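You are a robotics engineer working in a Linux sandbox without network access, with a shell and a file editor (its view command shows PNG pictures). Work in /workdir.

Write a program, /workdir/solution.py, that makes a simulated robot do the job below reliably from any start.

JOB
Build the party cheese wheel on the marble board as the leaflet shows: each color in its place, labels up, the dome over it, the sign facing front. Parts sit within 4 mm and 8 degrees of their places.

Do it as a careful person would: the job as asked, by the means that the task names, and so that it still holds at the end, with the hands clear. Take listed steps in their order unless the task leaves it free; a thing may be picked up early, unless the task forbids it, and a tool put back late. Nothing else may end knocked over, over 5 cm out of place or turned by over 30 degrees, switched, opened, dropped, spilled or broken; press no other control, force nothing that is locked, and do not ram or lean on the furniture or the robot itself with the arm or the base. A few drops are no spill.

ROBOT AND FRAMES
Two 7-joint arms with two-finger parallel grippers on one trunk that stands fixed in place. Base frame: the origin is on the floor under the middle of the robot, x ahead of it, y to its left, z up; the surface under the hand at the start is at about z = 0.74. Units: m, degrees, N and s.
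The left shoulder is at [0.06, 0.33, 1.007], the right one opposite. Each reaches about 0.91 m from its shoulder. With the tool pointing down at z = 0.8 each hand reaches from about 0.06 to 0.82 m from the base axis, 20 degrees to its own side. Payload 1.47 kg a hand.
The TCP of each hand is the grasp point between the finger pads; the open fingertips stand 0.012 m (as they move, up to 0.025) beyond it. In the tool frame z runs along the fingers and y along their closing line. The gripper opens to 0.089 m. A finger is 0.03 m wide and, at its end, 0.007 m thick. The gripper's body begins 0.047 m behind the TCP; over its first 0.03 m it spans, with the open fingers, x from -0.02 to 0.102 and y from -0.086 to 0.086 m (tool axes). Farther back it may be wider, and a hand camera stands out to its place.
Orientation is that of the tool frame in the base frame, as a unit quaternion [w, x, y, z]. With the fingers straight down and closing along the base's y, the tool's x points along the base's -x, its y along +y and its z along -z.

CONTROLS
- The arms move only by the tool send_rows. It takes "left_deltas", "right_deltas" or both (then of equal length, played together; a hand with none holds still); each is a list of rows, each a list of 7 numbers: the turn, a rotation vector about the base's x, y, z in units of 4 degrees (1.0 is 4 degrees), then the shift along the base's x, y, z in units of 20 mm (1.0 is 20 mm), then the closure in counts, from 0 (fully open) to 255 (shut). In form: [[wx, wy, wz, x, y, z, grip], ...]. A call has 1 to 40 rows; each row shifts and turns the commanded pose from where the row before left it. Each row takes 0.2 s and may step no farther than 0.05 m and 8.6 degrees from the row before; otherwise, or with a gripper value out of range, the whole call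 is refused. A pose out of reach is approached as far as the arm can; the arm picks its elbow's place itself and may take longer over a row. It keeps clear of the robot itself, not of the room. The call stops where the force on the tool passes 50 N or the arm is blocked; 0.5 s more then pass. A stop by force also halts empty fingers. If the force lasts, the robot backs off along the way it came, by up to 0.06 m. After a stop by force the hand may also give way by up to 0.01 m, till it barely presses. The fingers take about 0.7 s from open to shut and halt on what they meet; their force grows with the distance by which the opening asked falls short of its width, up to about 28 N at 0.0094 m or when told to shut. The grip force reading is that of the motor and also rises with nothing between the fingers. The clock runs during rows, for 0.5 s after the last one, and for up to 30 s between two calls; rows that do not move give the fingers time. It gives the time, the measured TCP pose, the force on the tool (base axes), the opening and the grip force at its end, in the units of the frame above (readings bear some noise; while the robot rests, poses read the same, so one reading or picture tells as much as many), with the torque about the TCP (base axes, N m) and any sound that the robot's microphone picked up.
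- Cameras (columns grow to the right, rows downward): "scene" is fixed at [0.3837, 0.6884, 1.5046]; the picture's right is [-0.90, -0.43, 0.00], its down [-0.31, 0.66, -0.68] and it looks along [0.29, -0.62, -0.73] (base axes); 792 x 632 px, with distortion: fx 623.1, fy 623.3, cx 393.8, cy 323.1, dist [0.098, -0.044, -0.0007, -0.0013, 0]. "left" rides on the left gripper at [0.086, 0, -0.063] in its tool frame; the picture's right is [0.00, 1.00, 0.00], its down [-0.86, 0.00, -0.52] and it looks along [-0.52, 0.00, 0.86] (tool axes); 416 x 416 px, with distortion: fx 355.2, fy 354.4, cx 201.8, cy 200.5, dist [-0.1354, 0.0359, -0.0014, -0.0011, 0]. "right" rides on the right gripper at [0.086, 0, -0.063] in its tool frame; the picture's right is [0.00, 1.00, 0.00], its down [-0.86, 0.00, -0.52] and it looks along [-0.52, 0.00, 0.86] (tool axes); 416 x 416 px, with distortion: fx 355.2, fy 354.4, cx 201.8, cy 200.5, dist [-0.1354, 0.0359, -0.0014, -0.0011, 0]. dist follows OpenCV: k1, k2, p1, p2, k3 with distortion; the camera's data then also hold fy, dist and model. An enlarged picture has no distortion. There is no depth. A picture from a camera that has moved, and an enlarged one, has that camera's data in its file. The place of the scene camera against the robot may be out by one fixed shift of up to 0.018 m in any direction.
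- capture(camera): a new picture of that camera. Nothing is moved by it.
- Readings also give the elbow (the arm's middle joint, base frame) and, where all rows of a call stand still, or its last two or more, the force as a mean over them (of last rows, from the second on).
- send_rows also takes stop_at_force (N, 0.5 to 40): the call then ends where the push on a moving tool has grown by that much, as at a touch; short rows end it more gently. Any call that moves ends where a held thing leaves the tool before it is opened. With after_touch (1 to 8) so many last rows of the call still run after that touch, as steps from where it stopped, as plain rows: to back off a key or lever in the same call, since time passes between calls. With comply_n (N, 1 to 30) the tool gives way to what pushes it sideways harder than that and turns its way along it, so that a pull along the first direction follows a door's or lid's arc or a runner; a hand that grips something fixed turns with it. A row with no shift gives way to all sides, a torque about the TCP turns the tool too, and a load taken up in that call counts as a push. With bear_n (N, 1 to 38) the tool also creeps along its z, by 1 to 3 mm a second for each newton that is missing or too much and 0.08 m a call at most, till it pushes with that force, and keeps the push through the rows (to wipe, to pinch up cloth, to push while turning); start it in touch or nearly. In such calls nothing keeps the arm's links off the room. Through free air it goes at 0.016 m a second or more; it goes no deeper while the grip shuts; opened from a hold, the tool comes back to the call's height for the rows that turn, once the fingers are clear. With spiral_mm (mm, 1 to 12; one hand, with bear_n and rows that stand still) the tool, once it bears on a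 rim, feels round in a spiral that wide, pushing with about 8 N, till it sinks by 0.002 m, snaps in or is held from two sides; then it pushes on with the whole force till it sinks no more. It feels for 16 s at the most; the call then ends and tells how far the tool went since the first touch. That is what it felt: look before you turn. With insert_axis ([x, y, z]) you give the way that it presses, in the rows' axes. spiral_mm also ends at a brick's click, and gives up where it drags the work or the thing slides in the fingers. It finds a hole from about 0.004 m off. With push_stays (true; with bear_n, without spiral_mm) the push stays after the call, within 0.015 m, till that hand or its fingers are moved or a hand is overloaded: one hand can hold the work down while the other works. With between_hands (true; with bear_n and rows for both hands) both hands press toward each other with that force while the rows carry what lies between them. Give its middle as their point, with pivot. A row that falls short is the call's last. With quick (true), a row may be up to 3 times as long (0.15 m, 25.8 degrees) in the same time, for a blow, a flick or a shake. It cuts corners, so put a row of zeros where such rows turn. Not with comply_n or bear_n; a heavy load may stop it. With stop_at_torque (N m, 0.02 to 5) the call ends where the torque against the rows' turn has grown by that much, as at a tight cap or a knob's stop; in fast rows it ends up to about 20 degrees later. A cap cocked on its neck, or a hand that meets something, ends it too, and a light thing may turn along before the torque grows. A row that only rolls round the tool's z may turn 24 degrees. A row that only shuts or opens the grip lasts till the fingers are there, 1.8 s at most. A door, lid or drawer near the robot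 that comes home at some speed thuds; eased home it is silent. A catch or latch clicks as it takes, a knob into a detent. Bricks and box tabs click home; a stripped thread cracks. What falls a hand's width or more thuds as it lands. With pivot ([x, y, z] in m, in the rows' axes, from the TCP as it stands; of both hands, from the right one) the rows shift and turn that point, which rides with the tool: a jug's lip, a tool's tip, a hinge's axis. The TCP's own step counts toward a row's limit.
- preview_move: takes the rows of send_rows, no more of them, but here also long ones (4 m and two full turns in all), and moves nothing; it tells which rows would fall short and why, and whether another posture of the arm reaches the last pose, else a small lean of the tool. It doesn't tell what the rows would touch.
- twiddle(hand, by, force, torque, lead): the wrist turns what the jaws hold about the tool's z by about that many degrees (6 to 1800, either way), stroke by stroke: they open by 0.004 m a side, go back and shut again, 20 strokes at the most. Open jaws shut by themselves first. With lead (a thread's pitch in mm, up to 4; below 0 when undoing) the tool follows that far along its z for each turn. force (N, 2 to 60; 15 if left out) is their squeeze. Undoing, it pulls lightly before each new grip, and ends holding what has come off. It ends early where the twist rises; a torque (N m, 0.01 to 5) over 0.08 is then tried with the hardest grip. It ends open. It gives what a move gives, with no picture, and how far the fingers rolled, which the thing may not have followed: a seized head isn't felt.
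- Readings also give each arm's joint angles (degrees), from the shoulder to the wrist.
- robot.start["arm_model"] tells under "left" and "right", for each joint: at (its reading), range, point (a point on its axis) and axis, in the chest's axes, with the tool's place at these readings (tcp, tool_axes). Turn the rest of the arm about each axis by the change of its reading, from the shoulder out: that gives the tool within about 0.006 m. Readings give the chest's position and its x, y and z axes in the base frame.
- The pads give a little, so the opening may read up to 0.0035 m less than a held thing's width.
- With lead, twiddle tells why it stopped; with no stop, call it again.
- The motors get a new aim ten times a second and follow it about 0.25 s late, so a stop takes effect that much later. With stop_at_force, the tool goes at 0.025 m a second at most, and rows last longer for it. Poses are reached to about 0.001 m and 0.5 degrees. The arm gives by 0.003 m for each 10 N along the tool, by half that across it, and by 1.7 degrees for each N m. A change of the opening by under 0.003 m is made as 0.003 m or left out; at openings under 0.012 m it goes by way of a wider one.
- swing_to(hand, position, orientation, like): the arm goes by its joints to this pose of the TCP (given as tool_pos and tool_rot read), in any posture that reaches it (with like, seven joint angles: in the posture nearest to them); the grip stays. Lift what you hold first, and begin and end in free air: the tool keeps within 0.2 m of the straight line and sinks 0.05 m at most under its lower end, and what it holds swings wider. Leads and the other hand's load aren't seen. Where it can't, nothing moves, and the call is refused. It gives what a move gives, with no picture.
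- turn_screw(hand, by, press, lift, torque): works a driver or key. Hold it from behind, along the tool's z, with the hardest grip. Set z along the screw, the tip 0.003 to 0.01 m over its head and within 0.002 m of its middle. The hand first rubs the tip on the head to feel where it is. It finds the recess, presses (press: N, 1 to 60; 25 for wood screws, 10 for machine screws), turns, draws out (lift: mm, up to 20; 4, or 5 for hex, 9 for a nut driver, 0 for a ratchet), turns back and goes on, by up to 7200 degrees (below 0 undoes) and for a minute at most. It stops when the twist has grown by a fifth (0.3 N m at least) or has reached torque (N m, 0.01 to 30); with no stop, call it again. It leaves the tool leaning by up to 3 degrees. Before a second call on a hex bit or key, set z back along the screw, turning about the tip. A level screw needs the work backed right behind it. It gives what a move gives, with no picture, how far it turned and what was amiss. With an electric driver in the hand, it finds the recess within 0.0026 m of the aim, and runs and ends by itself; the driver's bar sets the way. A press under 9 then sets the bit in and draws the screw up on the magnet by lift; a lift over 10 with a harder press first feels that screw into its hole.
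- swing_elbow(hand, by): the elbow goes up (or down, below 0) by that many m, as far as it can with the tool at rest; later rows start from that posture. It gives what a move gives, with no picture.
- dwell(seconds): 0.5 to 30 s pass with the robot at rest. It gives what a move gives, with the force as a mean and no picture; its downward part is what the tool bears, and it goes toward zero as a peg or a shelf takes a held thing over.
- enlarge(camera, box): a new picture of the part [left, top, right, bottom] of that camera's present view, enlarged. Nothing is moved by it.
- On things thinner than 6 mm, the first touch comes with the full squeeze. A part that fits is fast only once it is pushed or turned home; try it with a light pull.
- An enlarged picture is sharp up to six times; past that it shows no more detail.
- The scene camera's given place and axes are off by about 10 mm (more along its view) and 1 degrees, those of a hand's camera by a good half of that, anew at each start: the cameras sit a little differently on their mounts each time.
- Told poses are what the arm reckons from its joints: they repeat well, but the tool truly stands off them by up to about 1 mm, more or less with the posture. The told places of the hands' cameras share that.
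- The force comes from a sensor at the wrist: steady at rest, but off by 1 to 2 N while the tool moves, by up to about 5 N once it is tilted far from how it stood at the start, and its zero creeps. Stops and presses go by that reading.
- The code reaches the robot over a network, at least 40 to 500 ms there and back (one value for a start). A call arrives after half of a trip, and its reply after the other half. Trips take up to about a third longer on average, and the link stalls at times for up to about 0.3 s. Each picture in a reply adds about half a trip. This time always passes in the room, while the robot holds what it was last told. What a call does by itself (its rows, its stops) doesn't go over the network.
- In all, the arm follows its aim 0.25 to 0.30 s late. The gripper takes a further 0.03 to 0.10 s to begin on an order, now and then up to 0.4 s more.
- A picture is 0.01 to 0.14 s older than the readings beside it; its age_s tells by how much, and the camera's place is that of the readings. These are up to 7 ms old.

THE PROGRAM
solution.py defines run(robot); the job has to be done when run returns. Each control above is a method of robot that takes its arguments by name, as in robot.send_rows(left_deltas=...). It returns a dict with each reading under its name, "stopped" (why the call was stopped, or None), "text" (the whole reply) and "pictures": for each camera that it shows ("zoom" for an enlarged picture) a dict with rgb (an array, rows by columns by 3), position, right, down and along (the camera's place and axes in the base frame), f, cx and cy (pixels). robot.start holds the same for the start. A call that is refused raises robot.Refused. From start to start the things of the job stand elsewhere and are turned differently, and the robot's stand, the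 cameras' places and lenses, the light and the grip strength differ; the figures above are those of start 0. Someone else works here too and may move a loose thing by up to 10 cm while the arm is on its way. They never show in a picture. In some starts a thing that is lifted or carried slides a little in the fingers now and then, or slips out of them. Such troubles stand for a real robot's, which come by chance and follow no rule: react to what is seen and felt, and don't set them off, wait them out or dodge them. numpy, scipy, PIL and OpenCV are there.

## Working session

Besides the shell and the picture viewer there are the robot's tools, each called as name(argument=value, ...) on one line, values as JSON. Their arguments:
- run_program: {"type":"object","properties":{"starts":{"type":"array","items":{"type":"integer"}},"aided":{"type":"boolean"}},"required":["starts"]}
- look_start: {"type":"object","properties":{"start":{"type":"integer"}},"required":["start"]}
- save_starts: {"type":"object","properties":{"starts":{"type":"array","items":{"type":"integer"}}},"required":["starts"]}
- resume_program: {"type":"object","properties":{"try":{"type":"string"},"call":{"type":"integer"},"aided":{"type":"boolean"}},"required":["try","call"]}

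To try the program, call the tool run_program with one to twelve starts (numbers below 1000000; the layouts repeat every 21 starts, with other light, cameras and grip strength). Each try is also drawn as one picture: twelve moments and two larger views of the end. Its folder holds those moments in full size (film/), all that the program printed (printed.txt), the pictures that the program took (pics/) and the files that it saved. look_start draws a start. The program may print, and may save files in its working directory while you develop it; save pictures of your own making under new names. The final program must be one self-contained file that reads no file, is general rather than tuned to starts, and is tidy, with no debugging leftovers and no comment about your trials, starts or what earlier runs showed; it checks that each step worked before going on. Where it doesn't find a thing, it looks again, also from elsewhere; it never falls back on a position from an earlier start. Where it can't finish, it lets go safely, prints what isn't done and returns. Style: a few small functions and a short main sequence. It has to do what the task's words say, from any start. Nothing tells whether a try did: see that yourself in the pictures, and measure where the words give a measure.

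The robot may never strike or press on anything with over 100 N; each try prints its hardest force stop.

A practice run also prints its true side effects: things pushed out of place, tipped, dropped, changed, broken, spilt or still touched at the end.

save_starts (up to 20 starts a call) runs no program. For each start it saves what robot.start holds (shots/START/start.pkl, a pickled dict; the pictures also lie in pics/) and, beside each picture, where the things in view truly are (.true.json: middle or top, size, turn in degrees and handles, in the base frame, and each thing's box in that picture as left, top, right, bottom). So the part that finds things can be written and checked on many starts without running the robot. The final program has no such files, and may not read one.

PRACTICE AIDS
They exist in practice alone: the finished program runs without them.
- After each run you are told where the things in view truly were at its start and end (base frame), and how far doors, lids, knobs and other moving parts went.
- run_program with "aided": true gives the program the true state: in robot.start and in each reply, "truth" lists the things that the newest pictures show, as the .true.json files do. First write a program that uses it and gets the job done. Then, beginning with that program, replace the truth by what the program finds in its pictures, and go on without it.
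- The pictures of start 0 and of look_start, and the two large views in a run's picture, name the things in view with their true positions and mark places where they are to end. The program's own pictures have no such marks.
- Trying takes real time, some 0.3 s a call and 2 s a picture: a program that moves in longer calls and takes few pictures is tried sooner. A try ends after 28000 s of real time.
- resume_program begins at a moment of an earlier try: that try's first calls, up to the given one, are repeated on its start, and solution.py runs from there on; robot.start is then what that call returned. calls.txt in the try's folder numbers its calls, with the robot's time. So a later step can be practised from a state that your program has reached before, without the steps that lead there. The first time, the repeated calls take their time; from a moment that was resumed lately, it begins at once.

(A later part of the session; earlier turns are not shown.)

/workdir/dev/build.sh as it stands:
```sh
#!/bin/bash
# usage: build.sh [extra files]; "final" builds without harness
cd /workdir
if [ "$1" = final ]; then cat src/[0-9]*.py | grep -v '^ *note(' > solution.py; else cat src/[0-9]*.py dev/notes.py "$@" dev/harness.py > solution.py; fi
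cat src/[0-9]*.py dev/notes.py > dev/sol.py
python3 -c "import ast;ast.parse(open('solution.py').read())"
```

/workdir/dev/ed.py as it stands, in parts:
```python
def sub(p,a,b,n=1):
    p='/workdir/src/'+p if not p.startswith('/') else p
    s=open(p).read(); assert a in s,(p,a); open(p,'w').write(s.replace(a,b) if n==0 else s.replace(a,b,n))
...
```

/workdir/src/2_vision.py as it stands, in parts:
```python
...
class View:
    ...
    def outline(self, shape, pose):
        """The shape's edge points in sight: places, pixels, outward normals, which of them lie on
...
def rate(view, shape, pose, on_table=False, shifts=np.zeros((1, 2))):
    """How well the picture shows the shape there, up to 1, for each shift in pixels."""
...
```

```bash
cd /workdir && cat src/5_survey.py src/6_plan.py
```

```text
# ---------------------------------------------------------------- finding things

# The cheeses in the leaflet's order: the pocket's angle from the socket, and the top's colour against the label's.
CHEESES = {"swiss": (45, (0.76, 0.58, 0.07)), "pepper": (0, (0.02, 0.02, 0.02)), "cheddar": (-45, (0.72, 0.21, 0.02)),
           "sage": (-90, (0.11, 0.25, 0.08)), "brie": (-135, (0.78, 0.78, 0.8)), "edam": (180, (0.53, 0.01, 0.02)),
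           "smoked": (135, (0.21, 0.07, 0.02)), "wine": (90, (0.1, 0.02, 0.11))}
PARTS = {**dict.fromkeys(CHEESES, WEDGE), "jar": JAR, "dome": DOME, "post": POST, "sign": SIGN}
LOOKOUTS = [(0.74, 0.34), (0.44, 0.32), (0.44, 0), (0.74, 0), (0.74, -0.32), (0.44, -0.3),
            (0.6, -0.46), (0.84, -0.45), (0.58, -0.16), (0.58, 0.17), (0.6, 0.5), (0.84, 0.47)]
CALIBRATION_VIEWS = [dict(distance=0.31, slants=(32, 40, 24), bearing=55), dict(distance=0.34, rolls=[-90]), dict(distance=0.28, rolls=[0]),
                     dict(distance=0.34, rolls=[90]), dict(distance=0.31, slants=(32, 40, 24), bearing=-55)]
JAR_LABEL = 134
LABEL = box(np.linspace(0.0075, 0.016, 7), np.linspace(-0.014, 0.014, 15), [0.044])


def turned_over(shape, pose, axis):
    return pose @ frame(shape.middle, 180 * np.eye(3)[axis]) @ level(*-shape.middle)


def lying(shape, down):
    """The pose in which a shape rests on the table with this direction of its own pointing down."""
    axis = np.cross(down, -UP) if abs(down[2]) < 1 else np.array([1.0, 0, 0])
    pose = frame(turn=unit(axis) * np.degrees(np.arccos(-unit(np.array(down, float))[2])))
    return moved(pose, UP * (TABLE - apply(pose, shape.corners)[:, 2].min()))


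RESTS = {shape: [lying(shape, down) for down in downs] for shape, downs in {
    WEDGE: [(0, 0, -1), (-0.383, 0.924, 0), (-0.383, -0.924, 0), (1, 0, 0), (-1, 0, 0)],
    JAR: [(0, 0, -1), (1, 0, 0)], DOME: [(0, 0, -1)], BLOCK: [(0, 0, -1)],
    POST: [(0, 0, -1), (1, 0, 0), (0, 0.997, -0.08)], SIGN: [(1, 0, 0), (-1, 0, 0)]}.items()}


def seats(bench, name):
    """The poses in which a part is in its place."""
    board = bench.get("board").pose
    if name in CHEESES:
        return [board @ level(yaw=CHEESES[name][0]) @ level(WEDGE_RADIUS, 0, 0.02)]
    if name == "jar":
        return [board @ level(z=0.02, yaw=180)]
    if name == "dome":
        return [board @ level(z=0.02, yaw=yaw) for yaw in range(0, 360, 15)]
    if name == "post":
        return [board @ level(SOCKET, 0, 0.024, yaw) for yaw in (0, 180)]
    post = bench.get("post").pose
    return [post @ SIGN_IN_POST @ level(yaw=0 if post[:3, 0] @ board[:3, 0] > 0 else 180)]


def in_place(bench, name):
    thing = bench.get(name)
    if not thing or name == "sign" and not in_place(bench, "post"):
        return False
    return any(distance < 0.0035 and angle < 7.6 for distance, angle in (gap(thing.pose, seat) for seat in seats(bench, name)))


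def seated(bench):
    return [bench.get(name) for name in PARTS if in_place(bench, name)]


def sight_board(view, poses, reach):
    """The board's score and pose in the picture of a camera that may be well off its told place."""
    sight = unit(view.eye - poses[0][:3, 3])
    _, pose = search(view, BOARD, [moved(pose, depth * sight) for depth in (0, -0.012, 0.012) for pose in poses], reach, ANY_WAY)
    fits = [fit([view], BOARD, fit([view], BOARD, moved(pose, depth * sight), ANY_WAY, window), ANY_WAY, 0.002)
            for depth, window in ((0, 0.004), (0, 0.012), (-0.01, 0.012), (0.01, 0.012))]
    return best_of([view], BOARD, fits)


def find_board(bench, arm):
    for x, y in ((0.62, -0.04), (0.55, 0.1), (0.55, -0.2), (0.45, 0)):
        view = bench.overlook(arm, x, y)
        for pixel, _ in itertools.islice(blobs(view), 4):
            score, pose = sight_board(view, spun(BOARD, level(z=TABLE), view.ground(pixel[None], TABLE + 0.02)[0], 36), 0.045)
            if score > 0.65:
                return level(*pose[:2, 3], TABLE, heading(pose))
    raise GiveUp("the board was not found")


def find_leaflet(bench, arm):
    """The leaflet stands behind the board."""
    behind = [bench.get("board").pose @ level(0.215, 0, 0, yaw) for yaw in range(-12, 13, 3)]
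    for distance in (0.55, 0.62, 0.48):
        if bench.face(arm, apply(behind[4], LEAFLET.middle * [0.6, 0, 0.6]), distance, slants=range(32, 60, 8)):
            score, pose = search(arm.picture(), LEAFLET, behind, 0.06)
            note("leaflet", score, pose)
            if score > 0.5:
                bench.things.append(Thing("leaflet", LEAFLET, pose))
                return
    raise GiveUp("the leaflet was not found")


def calibrate(bench, arm):
    """Find how the camera sits on the hand, from views of the board from several sides; tell whether they agree."""
    board, marks, sightings = bench.get("board"), BOARD.skin[::5], []
    for how in CALIBRATION_VIEWS:
        if bench.face(arm, board.middle, **how):
            view = arm.picture(board.middle, 0.18)
            score, pose = sight_board(view, [board.pose @ level(yaw=yaw) for yaw in (0, -2, 2)], 0.036)
            note("sighting", score, pose)
            if score > 0.75:
                sightings.append((view.told, apply(inv(view.pose) @ pose, marks)))

    def misfit(values):
        mount, place, slips = frame(values[:3], values[3:6]), level(*values[6:8], TABLE, values[8]), values[9:].reshape(-1, 6)
        pairs = [(apply(inv(told @ frame(slip[:3] * 0.0004, slip[3:] * 0.05) @ mount) @ place, marks), seen)
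                 for (told, seen), slip in zip(sightings, slips)]
        angles = np.array([a[:, :2] / a[:, 2:] - b[:, :2] / b[:, 2:] for a, b in pairs])
        return np.r_[angles.ravel() / 0.002, values[:3] / 0.008, values[3:6] / 0.5, values[9:]]

    if len(sightings) < 4:
        return False
    guess = np.r_[np.zeros(6), board.pose[:2, 3], heading(board.pose), np.zeros(6 * len(sightings))]
    result = least_squares(misfit, guess, x_scale="jac")
    note("mount", arm.hand, len(sightings), result.x[:9], result.fun.std(), result.x[9:].std())
    if result.fun.std() > 0.8:
        return False
    arm.mount, board.pose = frame(result.x[:3], result.x[3:6]), level(*result.x[6:8], TABLE, result.x[8])
    return True


def get_ready(bench):
    """Find the board and the leaflet, and calibrate both cameras."""
    bench.unfold()
    bench.things.append(Thing("board", BOARD, find_board(bench, bench.arms[1]), checked=True))
    for arm in bench.arms[::-1]:
        if not calibrate(bench, arm):
            bench.get("board").pose = find_board(bench, arm)
            if not calibrate(bench, arm):
                raise GiveUp(f"the {arm.hand} camera could not be calibrated")
    find_leaflet(bench, bench.arms[0])


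def note_tint(view, wedge):
    """Keep the colour of a wedge's top, in linear light and against the white of its label."""
    top = box(np.linspace(-0.02, 0.003, 10), np.linspace(-1, 1, 9), [0.044])
    top[:, 1] *= 0.0157 + 0.41 * top[:, 0]
    top, label = colours(view, wedge.pose, top), colours(view, wedge.pose, LABEL)
    if len(top) > 50 and len(label) > 60 and unit(view.eye - wedge.middle) @ wedge.pose[:3, 2] > 0.4:
        wedge.tints.append((top[np.argsort(top.sum(1))[6:22]].mean(0) / label[np.argsort(-label.sum(1))[:25]].mean(0)) ** 2.2)


def name_wedges(bench):
    """Give the free names to the unchecked wedges whose colours suit them best. Shade darkens a colour, sheen adds white."""
    wedges = [thing for thing in bench.things if thing.shape is WEDGE and not thing.checked]
    names = [name for name in CHEESES if not any(thing.checked and thing.name == name for thing in bench.things)]
    shades = np.linspace(0.3, 1.2, 19)[:, None]
    misfits = np.full((len(wedges), len(names)), 0.1)
    for misfit, wedge in zip(misfits, wedges):
        wedge.name = "wedge"
        if wedge.tints and names:
            excess = np.array(wedge.tints)[:, None, None] - shades[..., None] * [CHEESES[name][1] for name in names]
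            sheen = excess.mean(3).clip(0)
            misfit[:] = (norm(excess - sheen[..., None], axis=3) + 0.12 * sheen + 0.05 * np.abs(np.log(shades))).min(1).mean(0)
    for row, column in zip(*linear_sum_assignment(misfits)):
        if misfits[row, column] < misfits[row].min() + 0.07:
            wedges[row].name = names[column]


def turn_wedge(view, wedge):
    """A wedge has the same outline either way up; its top is the side with writing on it."""
    sight = unit(view.eye - wedge.middle) @ wedge.pose[:3, 2]
    poses = [wedge.pose, turned_over(WEDGE, wedge.pose, 0)][::1 if sight > 0 else -1]
    label = colours(view, poses[0], LABEL).sum(1)
    note("label", sight, len(label), np.percentile(label, [8, 90]) if len(label) else 0)
    if abs(sight) > 0.25 and len(label) > 90:
        wedge.pose = poses[int(np.percentile(label, 8) > 0.82 * np.percentile(label, 90))]


def turn_sign(view, sign):
    """Make the sign's x point away from its written side. The blank line in the writing lies above the middle."""
    sight = unit(view.eye - sign.middle) @ sign.pose[:3, 0]
    face = apply(sign.pose, box([0.0015 * np.sign(sight)], np.linspace(-0.028, 0.028, 40), np.linspace(0.017, 0.041, 13)))
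    if abs(sight) > 0.2 and view.sees(face).mean() > 0.95:
        red = view.at(view.rgb, view.project(face))[:, 0].reshape(40, 13)
        ink = (red < 0.75 * np.percentile(red, 85, axis=0)).mean(0)
        note("ink", sight, ink)
        if (ink.mean() > 0.05) != (sight < 0):
            sign.pose = turned_over(SIGN, sign.pose, 2)
        if ink[-3:].mean() > ink[:3].mean() + 0.1:
            sign.pose = turned_over(SIGN, sign.pose, 0)


def turn_lying_jar(view, jar):
    """The lid is lighter than the foot."""
    lid, foot = (colours(view, jar.pose, np.vstack([toward(view, jar.pose) * 0.022 + z * UP for z in zs])) for zs in
                 (np.linspace(0.055, 0.06, 10), np.linspace(0.004, 0.009, 10)))
    note("lid", lid.mean(0), foot.mean(0))
    if not jar.upright and len(lid) and len(foot) and np.ptp(np.median(foot, axis=0)) > np.ptp(np.median(lid, axis=0)):
        jar.pose = turned_over(JAR, jar.pose, 0)


def toward(view, pose):
    """The direction to the camera, in a thing's own x and y."""
    return unit(apply(inv(pose), view.eye) * [1, 1, 0])


def turn_the_right_way(view, thing):
    """Choose, among the poses that give a thing the same outline, the one that its colours show."""
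    if thing.shape is WEDGE:
        turn_wedge(view, thing)
        note_tint(view, thing)
    elif thing.shape is SIGN:
        turn_sign(view, thing)
    elif thing.shape is JAR and not thing.upright:
        turn_lying_jar(view, thing)


def turn_jar_by_its_label(views, jar):
    """Make the upright jar's x point to the middle of its label, which is lighter than its lid."""
    angles, outward = np.arange(-180, 180, 2), arc(1, 0, steps=180)[:-1]
    lid = min(np.median(colours(view, jar.pose, arc(0.012, 0.064))[:, 1]) for view in views)
    votes = np.zeros(len(angles))
    for view in views:
        middle = fit([view], JAR, jar.pose, ON_TABLE)[:3, 3]
        band = middle + 0.0222 * outward + np.linspace(0.029, 0.043, 8)[:, None, None] * UP
        facing = (unit((view.eye - band[0]) * [1, 1, 0]) * outward).sum(1)
        shade = np.percentile(view.at(view.rgb, view.project(band))[..., 1], 80, axis=0)
        votes += (facing - 0.3).clip(0) * view.sees(band[0]) * view.sees(band[-1]) * (shade / lid - 1.15).clip(-0.3, 0.3)
    match = np.clip(JAR_LABEL / 2 - np.abs(wrap(angles[:, None] - angles)), -4, 4) @ np.tanh(votes / 0.03)
    jar.pose = level(*jar.pose[:3, 3], angles[match.argmax()])
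    note("jar label", len(views), jar.pose)


def inspect(bench, thing):
    """Look at a thing from several sides, to see just how it lies."""
    views = [bench.screened(view, thing) for view in bench.look_round(thing.middle, thing.shape.radius + 0.02)]
    fits = [fit(views, thing.shape, thing.pose, slack) for slack in (ON_TABLE, ANY_WAY)]
    scores = [best_of(views, thing.shape, [pose])[0] if views else 0 for pose in fits]
    note("inspect", thing, len(views), *scores, *fits)
    if max(scores) < 0.45:
        lose(bench, thing)
    thing.pose = fits[int(scores[1] > scores[0] + 0.05)]
    for view in views:
        turn_the_right_way(view, thing)
    if thing.shape is JAR and thing.upright:
        turn_jar_by_its_label(views, thing)


def lacking(bench):
    names = {thing.name for thing in bench.things}
    return [name for name in PARTS if name not in names]


def is_known(bench, view, pixel):
    """Whether the pixel shows the fingers or a known thing."""
    point = view.ground(pixel[None], TABLE + 0.001)
    fingers, tool = view.screens[0]
    bodies = [(fingers.opaque, tool)] + [(thing.shape.bulk, thing.pose) for thing in bench.things]
    return any(hidden(apply(inv(pose), point), apply(inv(pose), view.eye), solids, 0.004)[0] for solids, pose in bodies)


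def identify(view, point, fallen):
    """The shape that best explains what a picture shows in line with a point: score, shape and pose."""
    pixel, found = view.project(point)[None], []
    for shape, rests in RESTS.items():
        for rest in rests if fallen else rests[:shape is not SIGN]:
            count = 1 if shape in (JAR, DOME) and abs(rest[2, 2]) > 0.9 else 24
            poses = spun(shape, rest, view.ground(pixel, apply(rest, shape.middle)[2])[0], count)
            score, pose = search(view, shape, poses, min(0.012 + 0.4 * shape.radius, 0.045), on_table=True)
            found.append((score, shape, pose))
    return max(found, key=lambda candidate: candidate[0])


def take_in(bench, view, shape, pose):
    """Add a thing that has been found, in place of an older sighting of it."""
    name = {WEDGE: "wedge", BLOCK: "block"}.get(shape) or next(name for name in PARTS if PARTS[name] is shape)
    thing = Thing(name, shape, pose)
    bench.forget(bench.get(name) if shape is not WEDGE else None)
    bench.things.append(thing)
    turn_the_right_way(view, thing)


def look_in_holder(bench, name, pose):
    """Add a part if it is seen at a pose in which something would hold it."""
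    shape, middle = PARTS[name], apply(pose, PARTS[name].middle)
    arm = bench.nearest_arm(middle)
    if bench.face(arm, middle, 0.25, slants=(32, 24, 40, 16, 48)):
        view = bench.screened(arm.picture(middle, shape.radius + 0.02))
        score, pose = refit(view, shape, pose, SEATED)
        note("in holder", name, score, pose)
        if score > 0.62:
            take_in(bench, view, shape, pose)
            name_wedges(bench)


def scan(bench, x, y, fallen):
    """Look down on a place, and closer at whatever is new there."""
    arm = bench.nearest_arm((x, y))
    view = bench.overlook(arm, x, y)
    for pixel, thickness in itertools.islice(blobs(view), 80):
        if thickness > 0.008 and (np.abs(pixel - view.size / 2) < 0.45 * view.size).all() and not is_known(bench, view, pixel):
            point = view.ground(pixel[None], TABLE + 0.03)[0]
            score, shape, pose = identify(view, point, fallen)
            if score > 0.4:
                close = bench.screened(arm.picture(apply(pose, shape.middle), max(0.09, shape.radius + 0.025)))
                score, shape, pose = identify(close, apply(pose, shape.middle), fallen)
                note("identified", point, thickness, score, shape, pose)
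                if score > 0.6:
                    take_in(bench, close, shape, pose)
    for thing in bench.things:
        if thing.shape is WEDGE and not thing.checked and rate(bench.screened(view, thing), WEDGE, thing.pose)[0] > 0.5:
            note_tint(view, thing)
    name_wedges(bench)
    block = bench.get("block")
    if block and not bench.get("sign") and norm(block.middle[:2] - [x, y]) < 0.25:
        look_in_holder(bench, "sign", block.pose @ SIGN_IN_BLOCK)


def survey(bench):
    """Look over the whole table, and from further places for what is still lacking."""
    for count, (x, y) in enumerate(LOOKOUTS):
        if count < 6 or lacking(bench):
            scan(bench, x, y + bench.get("board").pose[1, 3], fallen=False)


def look_for(bench, name):
    """Look for a lost part, however it may lie, beginning where it was last seen."""
    board, seat = bench.get("board"), seats(bench, name)[0]
    near = bench.last_seen.get(name, board.middle)[:2]
    if norm(near - seat[:2, 3]) < 0.03:
        look_in_holder(bench, name, seat)
    places = [(x, y + board.pose[1, 3]) for x, y in LOOKOUTS]
    for x, y in [near, *sorted(places, key=lambda place: norm(place - near))]:
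        if not bench.get(name):
            scan(bench, x, y, fallen=True)
    if not bench.get(name):
        raise GiveUp(f"the {name} was not found")


def lose(bench, thing):
    block = bench.get("block")
    bench.forget(thing, block if block and thing.shape is SIGN and norm(block.middle - thing.middle) < 0.05 else None)
    raise Trouble("it is no longer where it was")


def refit(view, shape, pose, slack):
    """The score and pose of a shape that is known to be near a pose. An upright sign may lean in its slot."""
    if shape is SIGN and pose[2, 2] > 0.95:
        return search(view, SIGN, [pose @ frame(turn=(0, lean, 0)) for lean in (0, -3, 3)], 0.006, IN_SLOT, axes=pose)
    middle = apply(pose, shape.middle)
    score, found = search(view, shape, [level(*middle, yaw) @ moved(pose, -middle) for yaw in (0, -12, 12)], 0.012, slack)
    round_thing = shape in (JAR, DOME) and pose[2, 2] > 0.95
    return score, found @ level(yaw=round_thing * (heading(pose) - heading(found)))


def locate(bench, arm, thing, slack=ON_TABLE, margin=-1.0):
    """Measure a thing anew from where the hand is, and return the picture. It has moved if that fits better by the margin."""
    view = bench.screened(arm.picture(thing.middle, thing.shape.radius + 0.02), thing)
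    score, pose = refit(view, thing.shape, thing.pose, slack)
    note("locate", thing, score, pose)
    if score < 0.45:
        lose(bench, thing)
    if score > rate(view, thing.shape, thing.pose)[0] + margin:
        thing.pose = pose
    return view


# ---------------------------------------------------------------- choosing a grip

SPARE = 0.012
HOVER = 0.055


def pinches(shape, headings, width, heights, axes=np.eye(4), asides=(0,), leans=range(-180, 180, 15), cost=0.0):
    """Grips on a line of contact that runs up the given axes: the tool's pose in the shape's frame, the width and a cost."""
    tip, hand = fingertip(width), Gripper.at(width + SPARE).shape
    contact = apply(axes, box([0], [0], np.linspace(*heights, 40)))
    anchors = np.linspace(heights[0] + 0.004, heights[1] - 0.004, round(np.ptp(heights) / 0.008) + 1)
    for lean, z, aside in itertools.product(leans, anchors, asides):
        tilted = DOWN @ frame(turn=(0, lean, 0)) @ level(aside, 0, 0.006 - tip)
        poses = [axes @ level(0, 0, z, yaw) @ tilted for yaw in headings]
        x, _, along = apply(inv(poses[0]), contact).T
        covered = np.ptp(heights) * ((np.abs(x) < 0.0135) & (along < tip - 0.001) & (along > tip - 0.035)).mean()
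        if covered > 0.007 and hand.distance(poses[0], shape.skin).min() > 0.003:
            yield from ((pose, width, cost + 0.6 * max(0.02 / covered - 1, 0) + 0.2 * (aside / 0.009) ** 2) for pose in poses)


@functools.cache
def grips_for(shape):
    """The grips on a shape. Those off its middle keep the fingertips off the table when it lies on its side."""
    asides, slants = (0, -0.0045, 0.0045, -0.009, 0.009), [lean for lean in range(-150, 151, 15) if abs(lean) >= 30]
    if shape is WEDGE:
        grips = [*pinches(WEDGE, (90, -90), 0.052, (0.002, 0.042), asides=asides),
                 *pinches(WEDGE, (0, 180), 0.044, (-0.008, 0.016), frame((0, 0, 0.022), (0, 90, 0)) @ level(yaw=90), cost=1.0)]
        for side in (1, -1):
            grips += pinches(WEDGE, (22.5 * side, 180 + 22.5 * side), 0.053, (0.002, 0.042), level(0.0105, -0.0043 * side),
                             leans=range(-45, 46, 15), cost=1.5)
            grips += pinches(WEDGE, (90, -90), 0.052, (0.01, 0.034), level(y=0.004 * side), asides[-2:], slants, cost=3.0)
    elif shape is JAR:
        grips = pinches(JAR, range(0, 360, 15), 0.044, (0.002, 0.0625))
    elif shape is DOME:
        grips = pinches(DOME, range(0, 360, 15), 0.03, (0.092, 0.107), leans=range(-30, 46, 15))
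    elif shape is POST:
        grips = [*pinches(POST, (0, 180), 0.032, (0.1, 0.1155)), *pinches(POST, (90, -90), 0.012, (0.085, 0.1155), cost=1.0)]
        for side in (1, -1):
            grips += pinches(POST, (0, 180), 0.032, (0.1, 0.1155), level(0.002 * side), asides, slants, cost=2.0)
    else:
        grips = [*pinches(SIGN, (0, 180), 0.07, (0, 0.058)), *pinches(SIGN, (90, -90), 0.003, (0, 0.058), cost=2.0)]
        for side in (1, -1):
            grips += pinches(SIGN, (0, 180), 0.07, (0.014, 0.044), level(0.006 * side), (0, -0.009, 0.009), slants, cost=3.0)
    return tuple(np.array(column) for column in zip(*grips))


def reach_costs(bench, shape, pose):
    """What each grip on a shape at this pose costs each arm, heeding the table but no other thing."""
    grips, widths, costs = grips_for(shape)
    tools = pose @ grips
    lowest = tools[:, 2, 3].copy()
    for width in np.unique(widths):
        lowest[widths == width] += (tools[widths == width, 2, :3] @ Gripper.at(width).shape.corners.T).min(1)
    lean = np.degrees(np.arcsin(tools[:, 2, 0].clip(-1, 1)))
    costs = np.where(lowest > TABLE + 0.0005, costs / 2 + ((lean - 15) / 40) ** 2, np.inf)
    for mishap in bench.mishaps:
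        costs += 3 * (norm(tools[:, :3, 3] - mishap[:3, 3], axis=1) < 0.015) * (np.einsum("nij,ij->n", tools[:, :3, :3], mishap[:3, :3]) > 2.95)
    return np.concatenate([costs + np.maximum(strain(arm.hand, tools), strain(arm.hand, backed_off(tools, HOVER)))
                           for arm in bench.arms])


def hand_room(bench, thing, tool, width):
    """The least room round the hand as it grips or lets go of a thing at a tool pose, and as it comes or leaves."""
    room = np.inf
    for height, opening in ((0, width), (0, width + SPARE), (0.02, width + SPARE), (HOVER, width + SPARE)):
        if room > 0.0006:
            room = min(room, bench.clearance(backed_off(tool, height), opening, thing))
    return room


def early_release(bench, thing, tool, width):
    """How far above a tool pose the fingers have to stop, so as not to touch the neighbours."""
    if hand_room(bench, thing, moved(tool, 0.007 * UP), width) <= 0.0006:
        return np.inf
    return next(height for height in np.linspace(0, 0.007, 8) if hand_room(bench, thing, moved(tool, height * UP), width) > 0.0006)


def crowding(bench, thing, tool, width, seating=False):
    """The cost of other things being near to the hand at a tool pose. A wedge may be left to slide the last bit into its pocket."""
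    room = hand_room(bench, thing, tool, width)
    if room > 0.0006:
        return max(0.0, 1 - room / 0.008) ** 2
    return 1 + (early_release(bench, thing, tool, width) / 0.004) ** 2 if seating and thing.shape is WEDGE else np.inf


def free_spots(bench, thing):
    """Places on the table with room to put a thing down: near to it, between the arms and before each."""
    spots = box(np.arange(0.4, 0.75, 0.02), np.arange(-0.4, 0.41, 0.02), [TABLE + 0.02])
    room = np.min([np.minimum(other.shape.distance(other.pose, spots), other.shape.distance(other.pose, spots - 0.015 * UP))
                   for other in bench.things if other is not thing], axis=0)
    worth = np.minimum(room - thing.shape.radius, 0.04) * 6
    return [spots[np.argmax(worth - norm(spots[:, :2] - near, axis=1))] for near in (thing.middle[:2], (0.45, 0), (0.5, 0.22), (0.5, -0.22))]


def stopovers(bench, thing, rests):
    poses = [pose for spot in free_spots(bench, thing) for rest in rests for pose in spun(thing.shape, rest, spot, 12)]
    holders = [(bench.get("block"), SIGN_IN_BLOCK), (bench.get("post"), SIGN_IN_POST)] if thing.shape is SIGN else []
    return poses + [holder.pose @ slot @ level(yaw=yaw) for holder, slot in holders if holder for yaw in (0, 180)]


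def cheapest(costs, goals):
    """The cheapest chain of moves from pose 0 to one of the goals, as (from, to, column), and its cost."""
    ahead = np.where(np.isin(np.arange(len(costs)), goals), 0.0, np.inf)
    moves = {}
    for _ in range(3 if len(costs) > len(goals) + 1 else 1):
        arrivals = costs + ahead[:, None]
        totals = costs + arrivals.min(0) + 4
        for start in np.flatnonzero(totals.min(1) < ahead):
            column = totals[start].argmin()
            ahead[start], moves[start] = totals[start, column], (start, arrivals[:, column].argmin(), column)
    chain = [moves[0]] if 0 in moves else []
    while chain and chain[-1][1] in moves:
        chain.append(moves[chain[-1][1]])
    return chain, ahead[0]


def plan(bench, thing, goals):
    """The first move toward one of the goals, by way of the table if need be: arm, grip, width and where to."""
    grips, widths, _ = grips_for(thing.shape)
    stops = stopovers(bench, thing, RESTS[thing.shape][:1 if thing.upright else 3])
    for poses, limit in (([thing.pose, *goals], 10), ([thing.pose, *goals, *stops], np.inf)):
        costs, checked = np.array([reach_costs(bench, thing.shape, pose) for pose in poses]), set()
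        while True:
            chain, total = cheapest(costs, range(1, len(goals) + 1))
            if not total < limit:
                break
            unchecked = {(at, column % len(grips)) for *ends, column in chain for at in ends} - checked
            if not unchecked:
                arm, index = divmod(chain[0][2], len(grips))
                note("plan", thing, bench.arms[arm].hand, len(chain), total, len(checked), widths[index], thing.pose @ grips[index], poses[chain[0][1]])
                return bench.arms[arm], grips[index], widths[index], poses[chain[0][1]]
            for at, index in unchecked:
                costs[at, index::len(grips)] += crowding(bench, thing, poses[at] @ grips[index], widths[index], 0 < at <= len(goals))
            checked |= unchecked
    raise NoGrip("no grip takes it there")
```

```bash
cd /workdir && cat src/7_handling.py
```

```text
# ---------------------------------------------------------------- handling

# How deep each part goes into its seat, and where to feel for the seat when the part stands on its rim.
SINK = {WEDGE: 0.012, JAR: 0.008, DOME: 0.012, POST: 0.022, SIGN: 0.012}
NUDGES = 0.0007 * np.array([(0, 0, 0), (0, 0, 0), (1, 0, 0), (-1, 0, 0), (0, 1, 0), (0, -1, 0)])


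def check_identity(bench, view, thing):
    """Make sure, from near by, that a thing is what it was taken for and lies the way round that it seemed to."""
    name, pose = thing.name, thing.pose
    turn_the_right_way(view, thing)
    name_wedges(bench)
    if thing.name != name or gap(thing.pose, pose)[1] > 90:
        raise Trouble("it looks different from near by")
    thing.checked = True


def close_on(bench, arm, thing, grip, width):
    """Bring the open fingers round a thing, look again, and grip it."""
    arm.feel_to(thing.pose @ grip)
    if gap(arm.pose, thing.pose @ grip)[0] > 0.003:
        raise Trouble("the fingers met something")
    locate(bench, arm, thing)
    tool = moved(thing.pose @ grip, UP * max(0, (arm.pose - thing.pose @ grip)[2, 3]))
    if gap(arm.pose, tool)[0] > 0.005:
        raise Trouble("it is not between the fingers")
    arm.aim(tool, apply(inv(grip), thing.shape.middle))
    arm.set_opening(0)
    note("gripped", thing, arm.opening, width)
    if not -0.004 < arm.opening - width < 0.003:
        raise Trouble("the grip did not take")
    arm.load, arm.grip, arm.width, arm.source = thing, inv(thing.pose) @ tool, arm.opening, thing.pose


def pick(bench, arm, thing, grip, width):
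    """Look at a thing from above it, grip and lift it, and see how it hangs."""
    arm.set_opening(width + SPARE)
    bench.go(arm, backed_off(thing.pose @ grip, HOVER))
    check_identity(bench, locate(bench, arm, thing), thing)
    above = backed_off(thing.pose @ grip, HOVER)
    try:
        arm.shift_to(above)
        close_on(bench, arm, thing, grip, width)
    except Trouble:
        bench.mishaps.append(thing.pose @ grip)
        arm.set_opening(width + SPARE)
        arm.shift_to(above)
        bench.forget(thing)
        raise
    arm.rise(0.03)
    measure_load(bench, arm)


def measure_load(bench, arm):
    """Measure how the load sits in the fingers, and return the picture. The larger a slide, the clearer it has to show."""
    thing, tool = arm.load, arm.pose
    expected, pads = tool @ inv(arm.grip), tool @ level(z=0.015)
    view = bench.screened(arm.picture(apply(expected, thing.shape.middle * 0.5), 0.035 + thing.shape.radius), thing)
    slides = [moved(pads @ frame(turn=(0, angle, 0)) @ inv(pads) @ expected, -drop * UP) for angle in range(-24, 25, 8) for drop in (0, 0.005, 0.01)]
    fits = [fit([view], thing.shape, pose, IN_HAND, 0.003, tool) for pose in slides]
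    choices = [expected, *fits]
    scores = np.array([rate(view, thing.shape, pose)[0] for pose in choices])
    doubts = np.array([0] + [0.01 + 10 * distance + 0.003 * angle for distance, angle in (gap(expected, pose) for pose in fits)])
    best = np.argmax(scores - doubts)
    note("in hand", thing, scores[0], scores.max(), scores[best], (inv(tool) @ choices[best] - inv(arm.grip))[:3, 3] * 1000, turn_between(inv(arm.grip), inv(tool) @ choices[best]))
    if scores[best] < 0.4 or not arm.holds:
        raise Trouble("it is not seen in the fingers")
    thing.pose, arm.grip = choices[best], inv(choices[best]) @ tool
    return view


def measure_base(bench, view, base):
    slack = (0.003, 0.003, 0.0002, 1, 1, 2) if base.shape is POST else (0.003, 0.003, 0.0002, 0.01, 0.01, 1)
    score, pose = search(bench.screened(view, base), base.shape, [base.pose], 0.004, slack)
    note("base", base, score, pose)
    if score < 0.35:
        base.checked = False
        raise Trouble(f"the {base.name} is not where it was")
    base.pose = pose if base.shape is POST else level(*pose[:2, 3], TABLE, heading(pose))


def support(bench, thing, pose):
    """What a thing at this pose stands in, if not on the table."""
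    under = pose[None, :3, 3] - 0.005 * UP
    return next((other for other in bench.things if other is not thing and other.shape.distance(other.pose, under)[0] < 0), None)


def clear_above(bench, arm, goal):
    """The lowest tool pose that holds the load clear above a goal."""
    poses = [moved(goal @ arm.grip, height * UP) for height in np.arange(0.02, 0.2, 0.005)]
    return next((pose for pose in poses if bench.is_clear(arm, pose)), poses[-1])


def lower_into(arm, goal, sink, early):
    """Lower the load till it touches, or to where it has to be let go early; tell whether it is in."""
    def height():
        return (arm.pose @ inv(arm.grip) - goal)[2, 3]

    foot = inv(arm.grip)[:3, 3]
    arm.aim(moved(goal @ arm.grip, height() * UP), foot)
    if arm.lower(height() - sink - 0.004):
        arm.aim(moved(goal @ arm.grip, (sink + 0.004) * UP), foot)
        arm.lower(height() - (early or -0.004))
    if not arm.holds:
        raise Trouble("it slipped from the fingers")
    note("lowered", arm.load, height() * 1000, early, np.array(arm.state[arm.hand + "_contact_force"]))
    return height() < max(0.006, early + 0.0015)


def let_go(arm, pose):
    thing, arm.load, arm.grip = arm.load, None, None
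    thing.pose = pose
    arm.set_opening(arm.width + SPARE)
    arm.shift_to(backed_off(arm.pose, HOVER))


def put(bench, arm, goal):
    """Carry the load over its goal, look, and set it down; try again while it stands on a rim."""
    thing = arm.load
    base = support(bench, thing, goal)
    pocket = bool(base) and thing.shape is WEDGE
    # The dark post is seen better beside its dark socket than over it.
    aside = goal[:3, 1] * np.sign(goal[1, 1]) * (0.036 if arm.hand == "left" else -0.036) * (bool(base) and thing.shape is POST)
    for nudge in NUDGES:
        bench.go(arm, moved(clear_above(bench, arm, goal), aside))
        view = measure_load(bench, arm)
        if base:
            offset = inv(base.pose) @ goal
            measure_base(bench, view, base)
            goal = base.pose @ offset
        early = min(early_release(bench, thing, goal @ arm.grip, arm.width), 0.007) * pocket
        if hand_room(bench, thing, moved(goal @ arm.grip, early * UP), arm.width) < -0.0012 or strain(arm.hand, goal @ arm.grip) == np.inf:
            raise Trouble("it has slid too far in the fingers")
        if lower_into(arm, moved(goal, goal[:3, :3] @ nudge), SINK[thing.shape] * bool(base), early):
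            let_go(arm, goal)
            locate(bench, arm, thing, SEATED if pocket else ON_TABLE)
            return
        arm.rise(0.015)
    bench.mishaps.append(goal @ arm.grip)
    raise Trouble("it does not go in")


def free_hands(bench):
    """After trouble: put back what is still held, and forget where the load is."""
    for arm in bench.arms:
        thing = arm.load
        if thing:
            arm.rest(3)
            if arm.holds:
                bench.go(arm, clear_above(bench, arm, arm.source))
                arm.lower((arm.pose - arm.source @ arm.grip)[2, 3] + 0.01)
            let_go(arm, arm.pose @ inv(arm.grip))
            bench.forget(thing)


def carry(bench, thing, goals):
    arm, grip, width, goal = plan(bench, thing, goals)
    pick(bench, arm, thing, grip, width)
    put(bench, arm, goal)


def make_room(bench, thing):
    """Take the nearest loose part away from a thing that cannot be gripped."""
    skin, fixed = apply(thing.pose, thing.shape.skin), [thing, *seated(bench)]
    loose = {other: other.shape.distance(other.pose, skin).min() for other in bench.things
             if other.name in PARTS and other.shape is not SIGN and other not in fixed}
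    if min(loose.values(), default=1) > 0.07:
        bench.forget(thing)
        raise Trouble("there is no room to grip it")
    other = min(loose, key=loose.get)
    away = [pose for pose in stopovers(bench, other, RESTS[other.shape][:1]) if norm((pose - thing.pose)[:2, 3]) > 0.08 + other.shape.radius]
    carry(bench, other, away)


def next_places(bench, thing):
    """Where a part may go next. What has a label to be checked is first stood up on the table, a wedge on its rind by way of its side."""
    if thing.upright or thing.shape in (POST, SIGN):
        return seats(bench, thing.name)
    on_rind = thing.shape is WEDGE and thing.pose[2, 0] < -0.9
    return stopovers(bench, thing, [lying(WEDGE, (0, side, 0)) for side in (1, -1)] if on_rind else RESTS[thing.shape][:1])


def move_on(bench, thing):
    """Make one move toward a part's place."""
    if thing.shape is JAR or not thing.upright:
        inspect(bench, thing)
    try:
        carry(bench, thing, next_places(bench, thing))
    except NoGrip:
        make_room(bench, thing)
    if thing.shape is SIGN and in_place(bench, "sign"):
        inspect(bench, thing)


# ---------------------------------------------------------------- the job

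def follow_board(bench):
    """Find the board anew, with the parts that sit on it."""
    board, riders = bench.get("board"), seated(bench)
    pose = find_board(bench, bench.arms[1])
    for thing in riders:
        thing.pose = pose @ inv(board.pose) @ thing.pose
    board.pose, board.checked = pose, True


def review(bench, names):
    """Look at these parts again, and forget any that is no longer seen where it was put."""
    board, arm = bench.get("board"), bench.nearest_arm(bench.get("board").middle)
    if bench.face(arm, board.middle + 0.04 * UP, 0.3, slants=range(8, 60, 8)):
        for thing in filter(None, map(bench.get, names)):
            with contextlib.suppress(Trouble):
                locate(bench, arm, thing, margin=0.15)


def build_in(bench, name):
    """Bring a part to its place, looking for it and starting over as often as is needed."""
    for _ in range(12):
        try:
            free_hands(bench)
            if not bench.get("board").checked:
                follow_board(bench)
            if not bench.get(name):
                look_for(bench, name)
            if not in_place(bench, name):
                move_on(bench, bench.get(name))
            if in_place(bench, name):
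                return
        except Trouble as trouble:
            print(f"{name}: {trouble}")
    raise GiveUp(f"the {name} could not be placed")


def build(bench, names):
    """Place these parts in their order, till a last look finds them all in place."""
    for _ in range(3):
        for name in names:
            build_in(bench, name)
        review(bench, names)
        if all(in_place(bench, name) for name in names):
            return
    raise GiveUp("the parts do not stay in place")


def run(robot):
    bench = Bench(robot)
    try:
        get_ready(bench)
        survey(bench)
        build(bench, [*CHEESES, "jar"])
        build(bench, ["dome", "post", "sign"])
    except (Trouble, GiveUp) as trouble:
        print(f"Stopped: {trouble}.")
    with contextlib.suppress(Trouble):
        free_hands(bench)
    for arm in bench.arms:
        with contextlib.suppress(Trouble):
            bench.park(arm)
    undone = [name for name in PARTS if not in_place(bench, name)]
    print("Not in place: " + ", ".join(undone) if undone else "The party wheel is built.")
```

```bash
cd /workdir && cat dev/ed.py dev/harness.py dev/notes.py dev/t_hand2.py dev/t_hand3.py dev/t_fall.py; ls runs | tail -30
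```

```text
def sub(p,a,b,n=1):
    p='/workdir/src/'+p if not p.startswith('/') else p
    s=open(p).read(); assert a in s,(p,a); open(p,'w').write(s.replace(a,b) if n==0 else s.replace(a,b,n))
def block(p,start,end,new):
    p='/workdir/src/'+p
    s=open(p).read(); i=s.index(start); j=s.index(end,i+1) if end else len(s); open(p,'w').write(s[:i]+new+s[j:])


# ================================================================ DEV HARNESS
import pickle as _pickle, time as _time, traceback as _tb, builtins as _bi, sys as _sys
_LOG = []
_TAG = ['']
_SHORT = []
def print(*a):
    t = ' '.join(str(x) for x in a)
    note('PRINT', t); _SHORT.append(t[:90])
_View_init = View.__init__
def _view_init(self, picture, told, mount, screens):
    _View_init(self, picture, told, mount, screens)
    self.picture = picture
View.__init__ = _view_init
_Bench_init = Bench.__init__
def _bench_init(self, robot):
    global _B
    _Bench_init(self, robot); _B = self
Bench.__init__ = _bench_init
_Arm_picture = Arm.picture
def _picture(self, target=None, radius=0.0):
    view = _Arm_picture(self, target, radius)
    f = _sys._getframe(1); callers = []
    while f and len(callers) < 3: callers.append(f.f_code.co_name); f = f.f_back
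    pic = dict(view.picture); pic['rgb'] = cv2.imencode('.png', pic['rgb'])[1]
    _LOG.append(dict(hand=self.hand, tag=_TAG[0], caller='<'.join(callers), pic=pic, mount=self.mount.copy(), tool=self.pose, opening=self.opening,
                     target=None if target is None else np.array(target), radius=radius, truth=_R.last_truth, call=_R.calls,
                     things=[(t.name, _NAMES.get(t.shape, 'LEAFLET'), t.pose.copy()) for t in _B.things],
                     load=self.load.name if self.load else None, grip=self.grip))
    return view
Arm.picture = _picture
class _Robot:
    def __init__(self, robot):
        self._r = robot; self.start = robot.start; self.Refused = robot.Refused; self.calls = 0; self.last_truth = robot.start.get('truth'); self.states = []; self.seen = {t['name']: t for t in robot.start.get('truth') or []}
    def __getattr__(self, name):
        f = getattr(self._r, name)
        def call(**k):
            self.calls += 1
            try:
                r = f(**k)
            except self.Refused as e:
                note('REFUSED', name, str(e)[:300]); raise
            if r.get('truth') is not None:
                self.last_truth = r['truth']
                for t in r['truth']:
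                    o = self.seen.get(t['name'])
                    held = any(a.load and (a.load.name in t['name'] or a.load.name == 'wedge') for a in _B.arms) and not (t['name'] == 'sign post' and any(a.load and a.load.name == 'sign' for a in _B.arms))
                    if o and not held and (norm(np.subtract(o['centre'], t['centre'])) > 0.0018 or abs(wrap(o['yaw'] - t['yaw'])) > 2.5):
                        note('   truth', t['name'][:8], o['centre'], o['yaw'], '->', t['centre'], t['yaw'], 'tilt', t['tilt'])
                    if not o or norm(np.subtract(o['centre'], t['centre'])) > 0.0018 or abs(wrap(o['yaw'] - t['yaw'])) > 2.5: self.seen[t['name']] = t
            if name != 'enlarge': self.states.append((self.calls, name, k, {a: b for a, b in r.items() if a not in ('pictures', 'text', 'truth')}))
            if r.get('stopped') and 'as much as was asked' not in r['stopped']: note('STOPPED', name, r['stopped'][:300])
            for l in r.get('text', '').split('\n'):
                if 'sound' in l or 'heard' in l: note('SOUND', l[:200])
            return r
        return call
_run = run
def run(robot):
    global _R
    _R = _Robot(robot)
    t = _time.process_time()
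    try:
        _run(_R)
    except Exception:
        note(_tb.format_exc()); _SHORT.append('CRASH ' + _tb.format_exc()[-300:])
    finally:
        _pickle.dump(_LOG, open('log.pkl', 'wb'))
        _pickle.dump(_R.states, open('states.pkl', 'wb'))
        note('calls', _R.calls, 'pictures', len(_LOG), 'cpu', round(_time.process_time() - t))
        open('notes.txt', 'w').write('\n'.join(_NOTES) + '\n')
        _bi.print(' | '.join(_SHORT[-8:]))


# ================================================================ DEV NOTES
_NOTES = []
_NAMES = {WEDGE: 'WEDGE', JAR: 'JAR', DOME: 'DOME', POST: 'POST', SIGN: 'SIGN', BLOCK: 'BLOCK', BOARD: 'BOARD'}
def _fmt(a):
    if isinstance(a, Thing): return a.name
    if isinstance(a, Shape): return _NAMES.get(a, '?')
    if isinstance(a, np.ndarray) and a.shape == (4, 4):
        if a[2, 2] < -0.3 and a[2, 3] > 0: return f"<{a[0,3]*1000:.1f} {a[1,3]*1000:.1f} {a[2,3]*1000:.1f} yaw {heading(a):.1f} lean {np.degrees(np.arcsin(np.clip(a[2,0],-1,1))):.0f}/{np.degrees(np.arcsin(np.clip(a[2,1],-1,1))):.0f}>"
        return f"<{a[0,3]*1000:.1f} {a[1,3]*1000:.1f} {a[2,3]*1000:.1f} yaw {heading(a):.1f} tilt {np.degrees(np.arccos(np.clip(a[2,2],-1,1))):.1f}>"
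    if isinstance(a, np.ndarray): return str(a.round(4).tolist())
    if isinstance(a, float): return f"{a:.4g}"
    return str(a)
def note(*args):
    g = globals()
    line = (f"[c{g['_R'].calls} p{len(g['_LOG'])-1}] " if '_R' in g else '') + ' '.join(_fmt(a) for a in args)
    _NOTES.append(line)
    if '_R' not in g and not g.get('QUIET'): print(line)
from logs import *
import sys
out=[]
for p in sorted(glob.glob('/workdir/runs/017*'))[int(sys.argv[1])::2]:
    L=load(p); SH=dict(WEDGE=WEDGE,JAR=JAR,DOME=DOME,POST=POST,SIGN=SIGN,BLOCK=BLOCK,BOARD=BOARD,LEAFLET=LEAFLET); last=None
    for i,e in enumerate(L):
        if 'measure_load' not in e['caller']: continue
        kind=e['caller'][13:16]
        if kind==last=='put': continue
        last=kind
        t=[t for t in e['truth'] if (e['load'] in t['name'] and not(e['load']=='sign' and 'wheel' not in t['name']))]
        if not t: continue
        sh=PARTS[e['load']]; v=view_of(e); v.screens[1:]=[(SH[s],q) for n,s,q in e['things'] if n!=e['load']]
        tool=e['tool']; ex=tool@inv(e['grip']); pads=tool@level(z=.015)
        slides=[moved(pads@frame(turn=(0,a,0))@inv(pads)@ex,-d*UP) for a in range(-24,25,8) for d in (0,.005,.01)]
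        C=[ex]+[fit([v],sh,q,IN_HAND,.003,tool) for q in slides]
        out.append(dict(run=p[-7:],i=i,kind=kind,load=e['load'],rate=np.array([rate(v,sh,q)[0] for q in C]),n=np.array([len(v.outline(sh,q)[0]) for q in C]),
            gap=np.array([gap(ex,q) for q in C]),err=np.array([apply(q,sh.middle)-t[0]['centre'] for q in C])*1000,
            tilt=np.array([np.degrees(np.arccos(min(q[2,2],1))) for q in C]),true=t[0]['tilt'],yaw=np.array([wrap(heading(q)-heading(true_pose(t[0])[1])) for q in C])))
pickle.dump(out,open(f'/tmp/hand{sys.argv[1]}.pkl','wb'))
import pickle,numpy as np
np.set_printoptions(suppress=True,precision=1,linewidth=170)
D=sum((pickle.load(open(f'/tmp/hand{k}.pkl','rb')) for k in (0,1)),[])
def ev(name,f):
    R=[]
    for d in D:
        k=np.argmax(f(d)); R.append((np.linalg.norm(d['err'][k][:2]),abs(d['err'][k][2]),abs(d['tilt'][k]-d['true']),d,k))
    print(name,'mean',np.mean([r[:3] for r in R],0).round(2),[(r[3]['run'][-2:],r[3]['i'],r[3]['load'],r[3]['kind'],round(r[0],1),round(r[1],1),round(r[2],1),int(r[4])) for r in R if r[0]>1.8 or r[1]>2.5 or r[2]>2.3].__repr__().replace('np.float64',''))
doubt=lambda d,a=.01,b=10,c=.003:(np.arange(22)>0)*a+b*d['gap'][:,0]+c*d['gap'][:,1]
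print(len(D))
ev('unchanged',lambda d:-np.arange(22))
ev('now',lambda d:d['rate']-doubt(d))
ev('sum',lambda d:d['rate']*d['n']/d['n'][0]-doubt(d))
ev('min',lambda d:d['rate']*np.minimum(d['n']/d['n'][0],1)-doubt(d))
ev('min+',lambda d:d['rate']*np.minimum(d['n']/d['n'][0],1)-doubt(d,.01,10,.02))
ev('now+',lambda d:d['rate']-doubt(d,.01,10,.02))
from t_plan import *
rng=np.random.default_rng(int(sys.argv[3]) if len(sys.argv)>3 else 0)
def desc(p): return f"{p[2,0]:+.1f},{p[2,1]:+.1f},{p[2,2]:+.1f}"
for s in eval(sys.argv[1]):
  for n in sys.argv[2].split(','):
    sh=PARTS[n]; rests=list(RESTS[sh][(sh is not SIGN):])
    if sh is WEDGE: rests.append(lying(WEDGE,(0,0,1)))
    for rest in rests:
        b=bench_for(s)
        if not b.get(n): continue
        for m in PARTS:
            if m==n: break
            if b.get(m): b.get(m).pose=seats(b,m)[0]
        th=b.get(n)
        for _ in range(200):
            p=spun(sh,rest,th.middle+rng.normal(0,.03,3),36)[rng.integers(36)]
            if min(o.shape.distance(o.pose,apply(p,sh.skin)).min() for o in b.things if o is not th)>0.004: break
        th.pose=p; out=[]; t0=time.time()
        room=min(o.shape.distance(o.pose,apply(p,sh.skin)).min() for o in b.things if o is not th)
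        for k in range(6):
            try: arm,grip,w,goal=plan(b,th,next_places(b,th))
            except Trouble: out.append('FAIL'); break
            l=sol._NOTES[-1].split(); t1=th.pose@grip; t2=goal@grip
            tilt=lambda t:np.degrees(np.arccos(-t[2,2]))
            out.append(f"{arm.hand[0]}{l[3]}:{float(l[4]):.1f}/w{w*1000:.0f}/c{grips_for(sh)[2][np.argmin(np.abs(grips_for(sh)[0]-grip).sum((1,2)))]:.1f}/t{tilt(t1):.0f}>{tilt(t2):.0f}[{desc(goal)}]")
            th.pose=goal
            if sh is WEDGE and abs(goal[2,1])>.99:
                r=RESTS[WEDGE][1 if goal[2,1]<0 else 2]; c=spun(WEDGE,r,th.middle,72); th.pose=min(c,key=lambda q:gap(q,goal)[1])
            if in_place(b,n): break
        print(s,n,f'[{desc(rest)}] room {room*1000:.0f}',*out,f'{time.time()-t0:.0f}s',flush=True)
008_start3
009_start0
009_start7
010_start0
011_start0
012_start0
013_start0
013_start3
014_start0
014_start1
015_start1
015_start2
015_start3
015_start4
015_start5
015_start6
016_start1
016_start8
017_start10
017_start11
017_start12
017_start13
017_start14
017_start15
017_start16
017_start17
017_start18
017_start19
017_start20
017_start9
```

```bash
cd /workdir/dev && ls /tmp/hand*.pkl && python3 t_hand3.py
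```

```text
/tmp/hand0.pkl
/tmp/hand1.pkl
308
unchanged mean [0.8 0.5 0.3] [('10', 42, 'pepper', 'put', (1.9), (0.2), (0.1), 0), ('10', 47, 'cheddar', 'put', (2.6), (1.9), (1.9), 0), ('10', 56, 'brie', 'pic', (1.9), (0.1), (0.4), 0), ('10', 57, 'brie', 'put', (0.5), (2.4), (2.8), 0), ('12', 77, 'jar', 'put', (2.3), (0.0), (3.0), 0), ('12', 91, 'dome', 'put', (0.3), (2.7), (0.0), 0), ('12', 101, 'sign', 'put', (0.5), (4.9), (0.1), 0), ('14', 60, 'sage', 'put', (2.7), (6.7), (6.8), 0), ('14', 84, 'wine', 'pic', (1.8), (0.3), (0.1), 0), ('16', 126, 'sign', 'put', (0.7), (2.7), (1.9), 0), ('20', 98, 'jar', 'put', (2.0), (1.1), (1.6), 0), ('13', 41, 'pepper', 'put', (6.3), (3.6), (1.9), 0), ('15', 41, 'pepper', 'put', (1.9), (0.2), (0.3), 0), ('15', 70, 'smoked', 'put', (2.1), (3.9), (3.8), 0), ('15', 75, 'wine', 'put', (0.4), (2.2), (2.9), 0)]
now mean [0.8 0.4 0.4] [('12', 76, 'jar', 'pic', (3.1), (0.4), (3.5), 8), ('14', 60, 'sage', 'put', (2.0), (0.6), (4.1), 15), ('16', 88, 'jar', 'put', (4.1), (1.1), (7.2), 9), ('16', 125, 'sign', 'pic', (1.5), (3.3), (1.8), 10), ('20', 83, 'jar', 'put', (5.6), (1.5), (8.8), 7), ('20', 98, 'jar', 'put', (5.6), (0.1), (5.5), 8), ('15', 41, 'pepper', 'put', (1.9), (0.2), (0.3), 0)]
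sum mean [0.8 0.4 0.5] [('12', 68, 'wine', 'pic', (1.3), (0.2), (3.2), 8), ('12', 69, 'wine', 'put', (1.9), (0.4), (3.2), 14), ('12', 76, 'jar', 'pic', (3.1), (0.4), (3.5), 8), ('14', 60, 'sage', 'put', (2.0), (0.6), (4.1), 15), ('14', 80, 'smoked', 'put', (1.7), (0.1), (4.4), 13), ('16', 101, 'jar', 'pic', (4.8), (0.9), (9.4), 3), ('16', 102, 'jar', 'put', (5.4), (0.4), (14.1), 3), ('16', 125, 'sign', 'pic', (1.5), (3.3), (1.8), 10), ('15', 41, 'pepper', 'put', (1.9), (0.2), (0.3), 0), ('15', 74, 'wine', 'pic', (2.7), (0.4), (6.4), 16), ('15', 75, 'wine', 'put', (1.6), (0.3), (3.0), 15), ('15', 107, 'sign', 'pic', (1.4), (3.0), (1.7), 10), ('t9', 73, 'wine', 'pic', (1.5), (0.5), (5.3), 15), ('t9', 74, 'wine', 'put', (1.6), (0.7), (3.4), 14)]
min mean [0.7 0.4 0.3] [('12', 76, 'jar', 'pic', (3.1), (0.4), (3.5), 8), ('14', 60, 'sage', 'put', (2.0), (0.6), (4.1), 15), ('16', 125, 'sign', 'pic', (1.5), (3.3), (1.8), 10), ('15', 41, 'pepper', 'put', (1.9), (0.2), (0.3), 0)]
min+ mean [0.7 0.4 0.3] [('10', 42, 'pepper', 'put', (1.9), (0.2), (0.1), 0), ('12', 76, 'jar', 'pic', (2.9), (0.4), (3.0), 7), ('12', 77, 'jar', 'put', (2.3), (0.0), (3.0), 0), ('14', 60, 'sage', 'put', (2.3), (0.1), (6.1), 18), ('15', 41, 'pepper', 'put', (1.9), (0.2), (0.3), 0)]
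now+ mean [0.7 0.4 0.3] [('12', 76, 'jar', 'pic', (2.9), (0.4), (3.0), 7), ('12', 77, 'jar', 'put', (2.3), (0.0), (3.0), 0), ('14', 60, 'sage', 'put', (2.3), (0.1), (6.1), 18), ('15', 41, 'pepper', 'put', (1.9), (0.2), (0.3), 0)]
```

```bash
cd /workdir/dev && python3 - <<'E'
from ed import *
sub('7_handling.py',"""    scores = np.array([rate(view, thing.shape, pose)[0] for pose in choices])
""","""    sizes = np.array([len(view.outline(thing.shape, pose)[0]) + 1 for pose in choices])
    scores = np.array([rate(view, thing.shape, pose)[0] for pose in choices]) * np.minimum(sizes / sizes[0], 1)
""")
E
./build.sh; cat ../runs/017_start13/notes.txt | cut -c1-200 | sed -n 1,400p | grep -n -i -E "PRINT|truth|SOUND|STOPPED" | head -40
```

```text
83:[c224 p54] STOPPED send_rows stopped in row 5 (left hand): the held thing left the tool; the commanded pose is now the measured one
84:[c224 p54] PRINT brie: the hand was stopped as it rose
126:[c354 p75]    truth wine che [0.6, -0.04, 0.787] -180 -> [0.6, -0.041, 0.782] 180 tilt 0
175:[c493 p108]    truth wheel pr [0.723, -0.095, 0.897] -89 -> [0.721, -0.095, 0.897] -90 tilt 2
183:[c515 p115] PRINT The party wheel is built.
```

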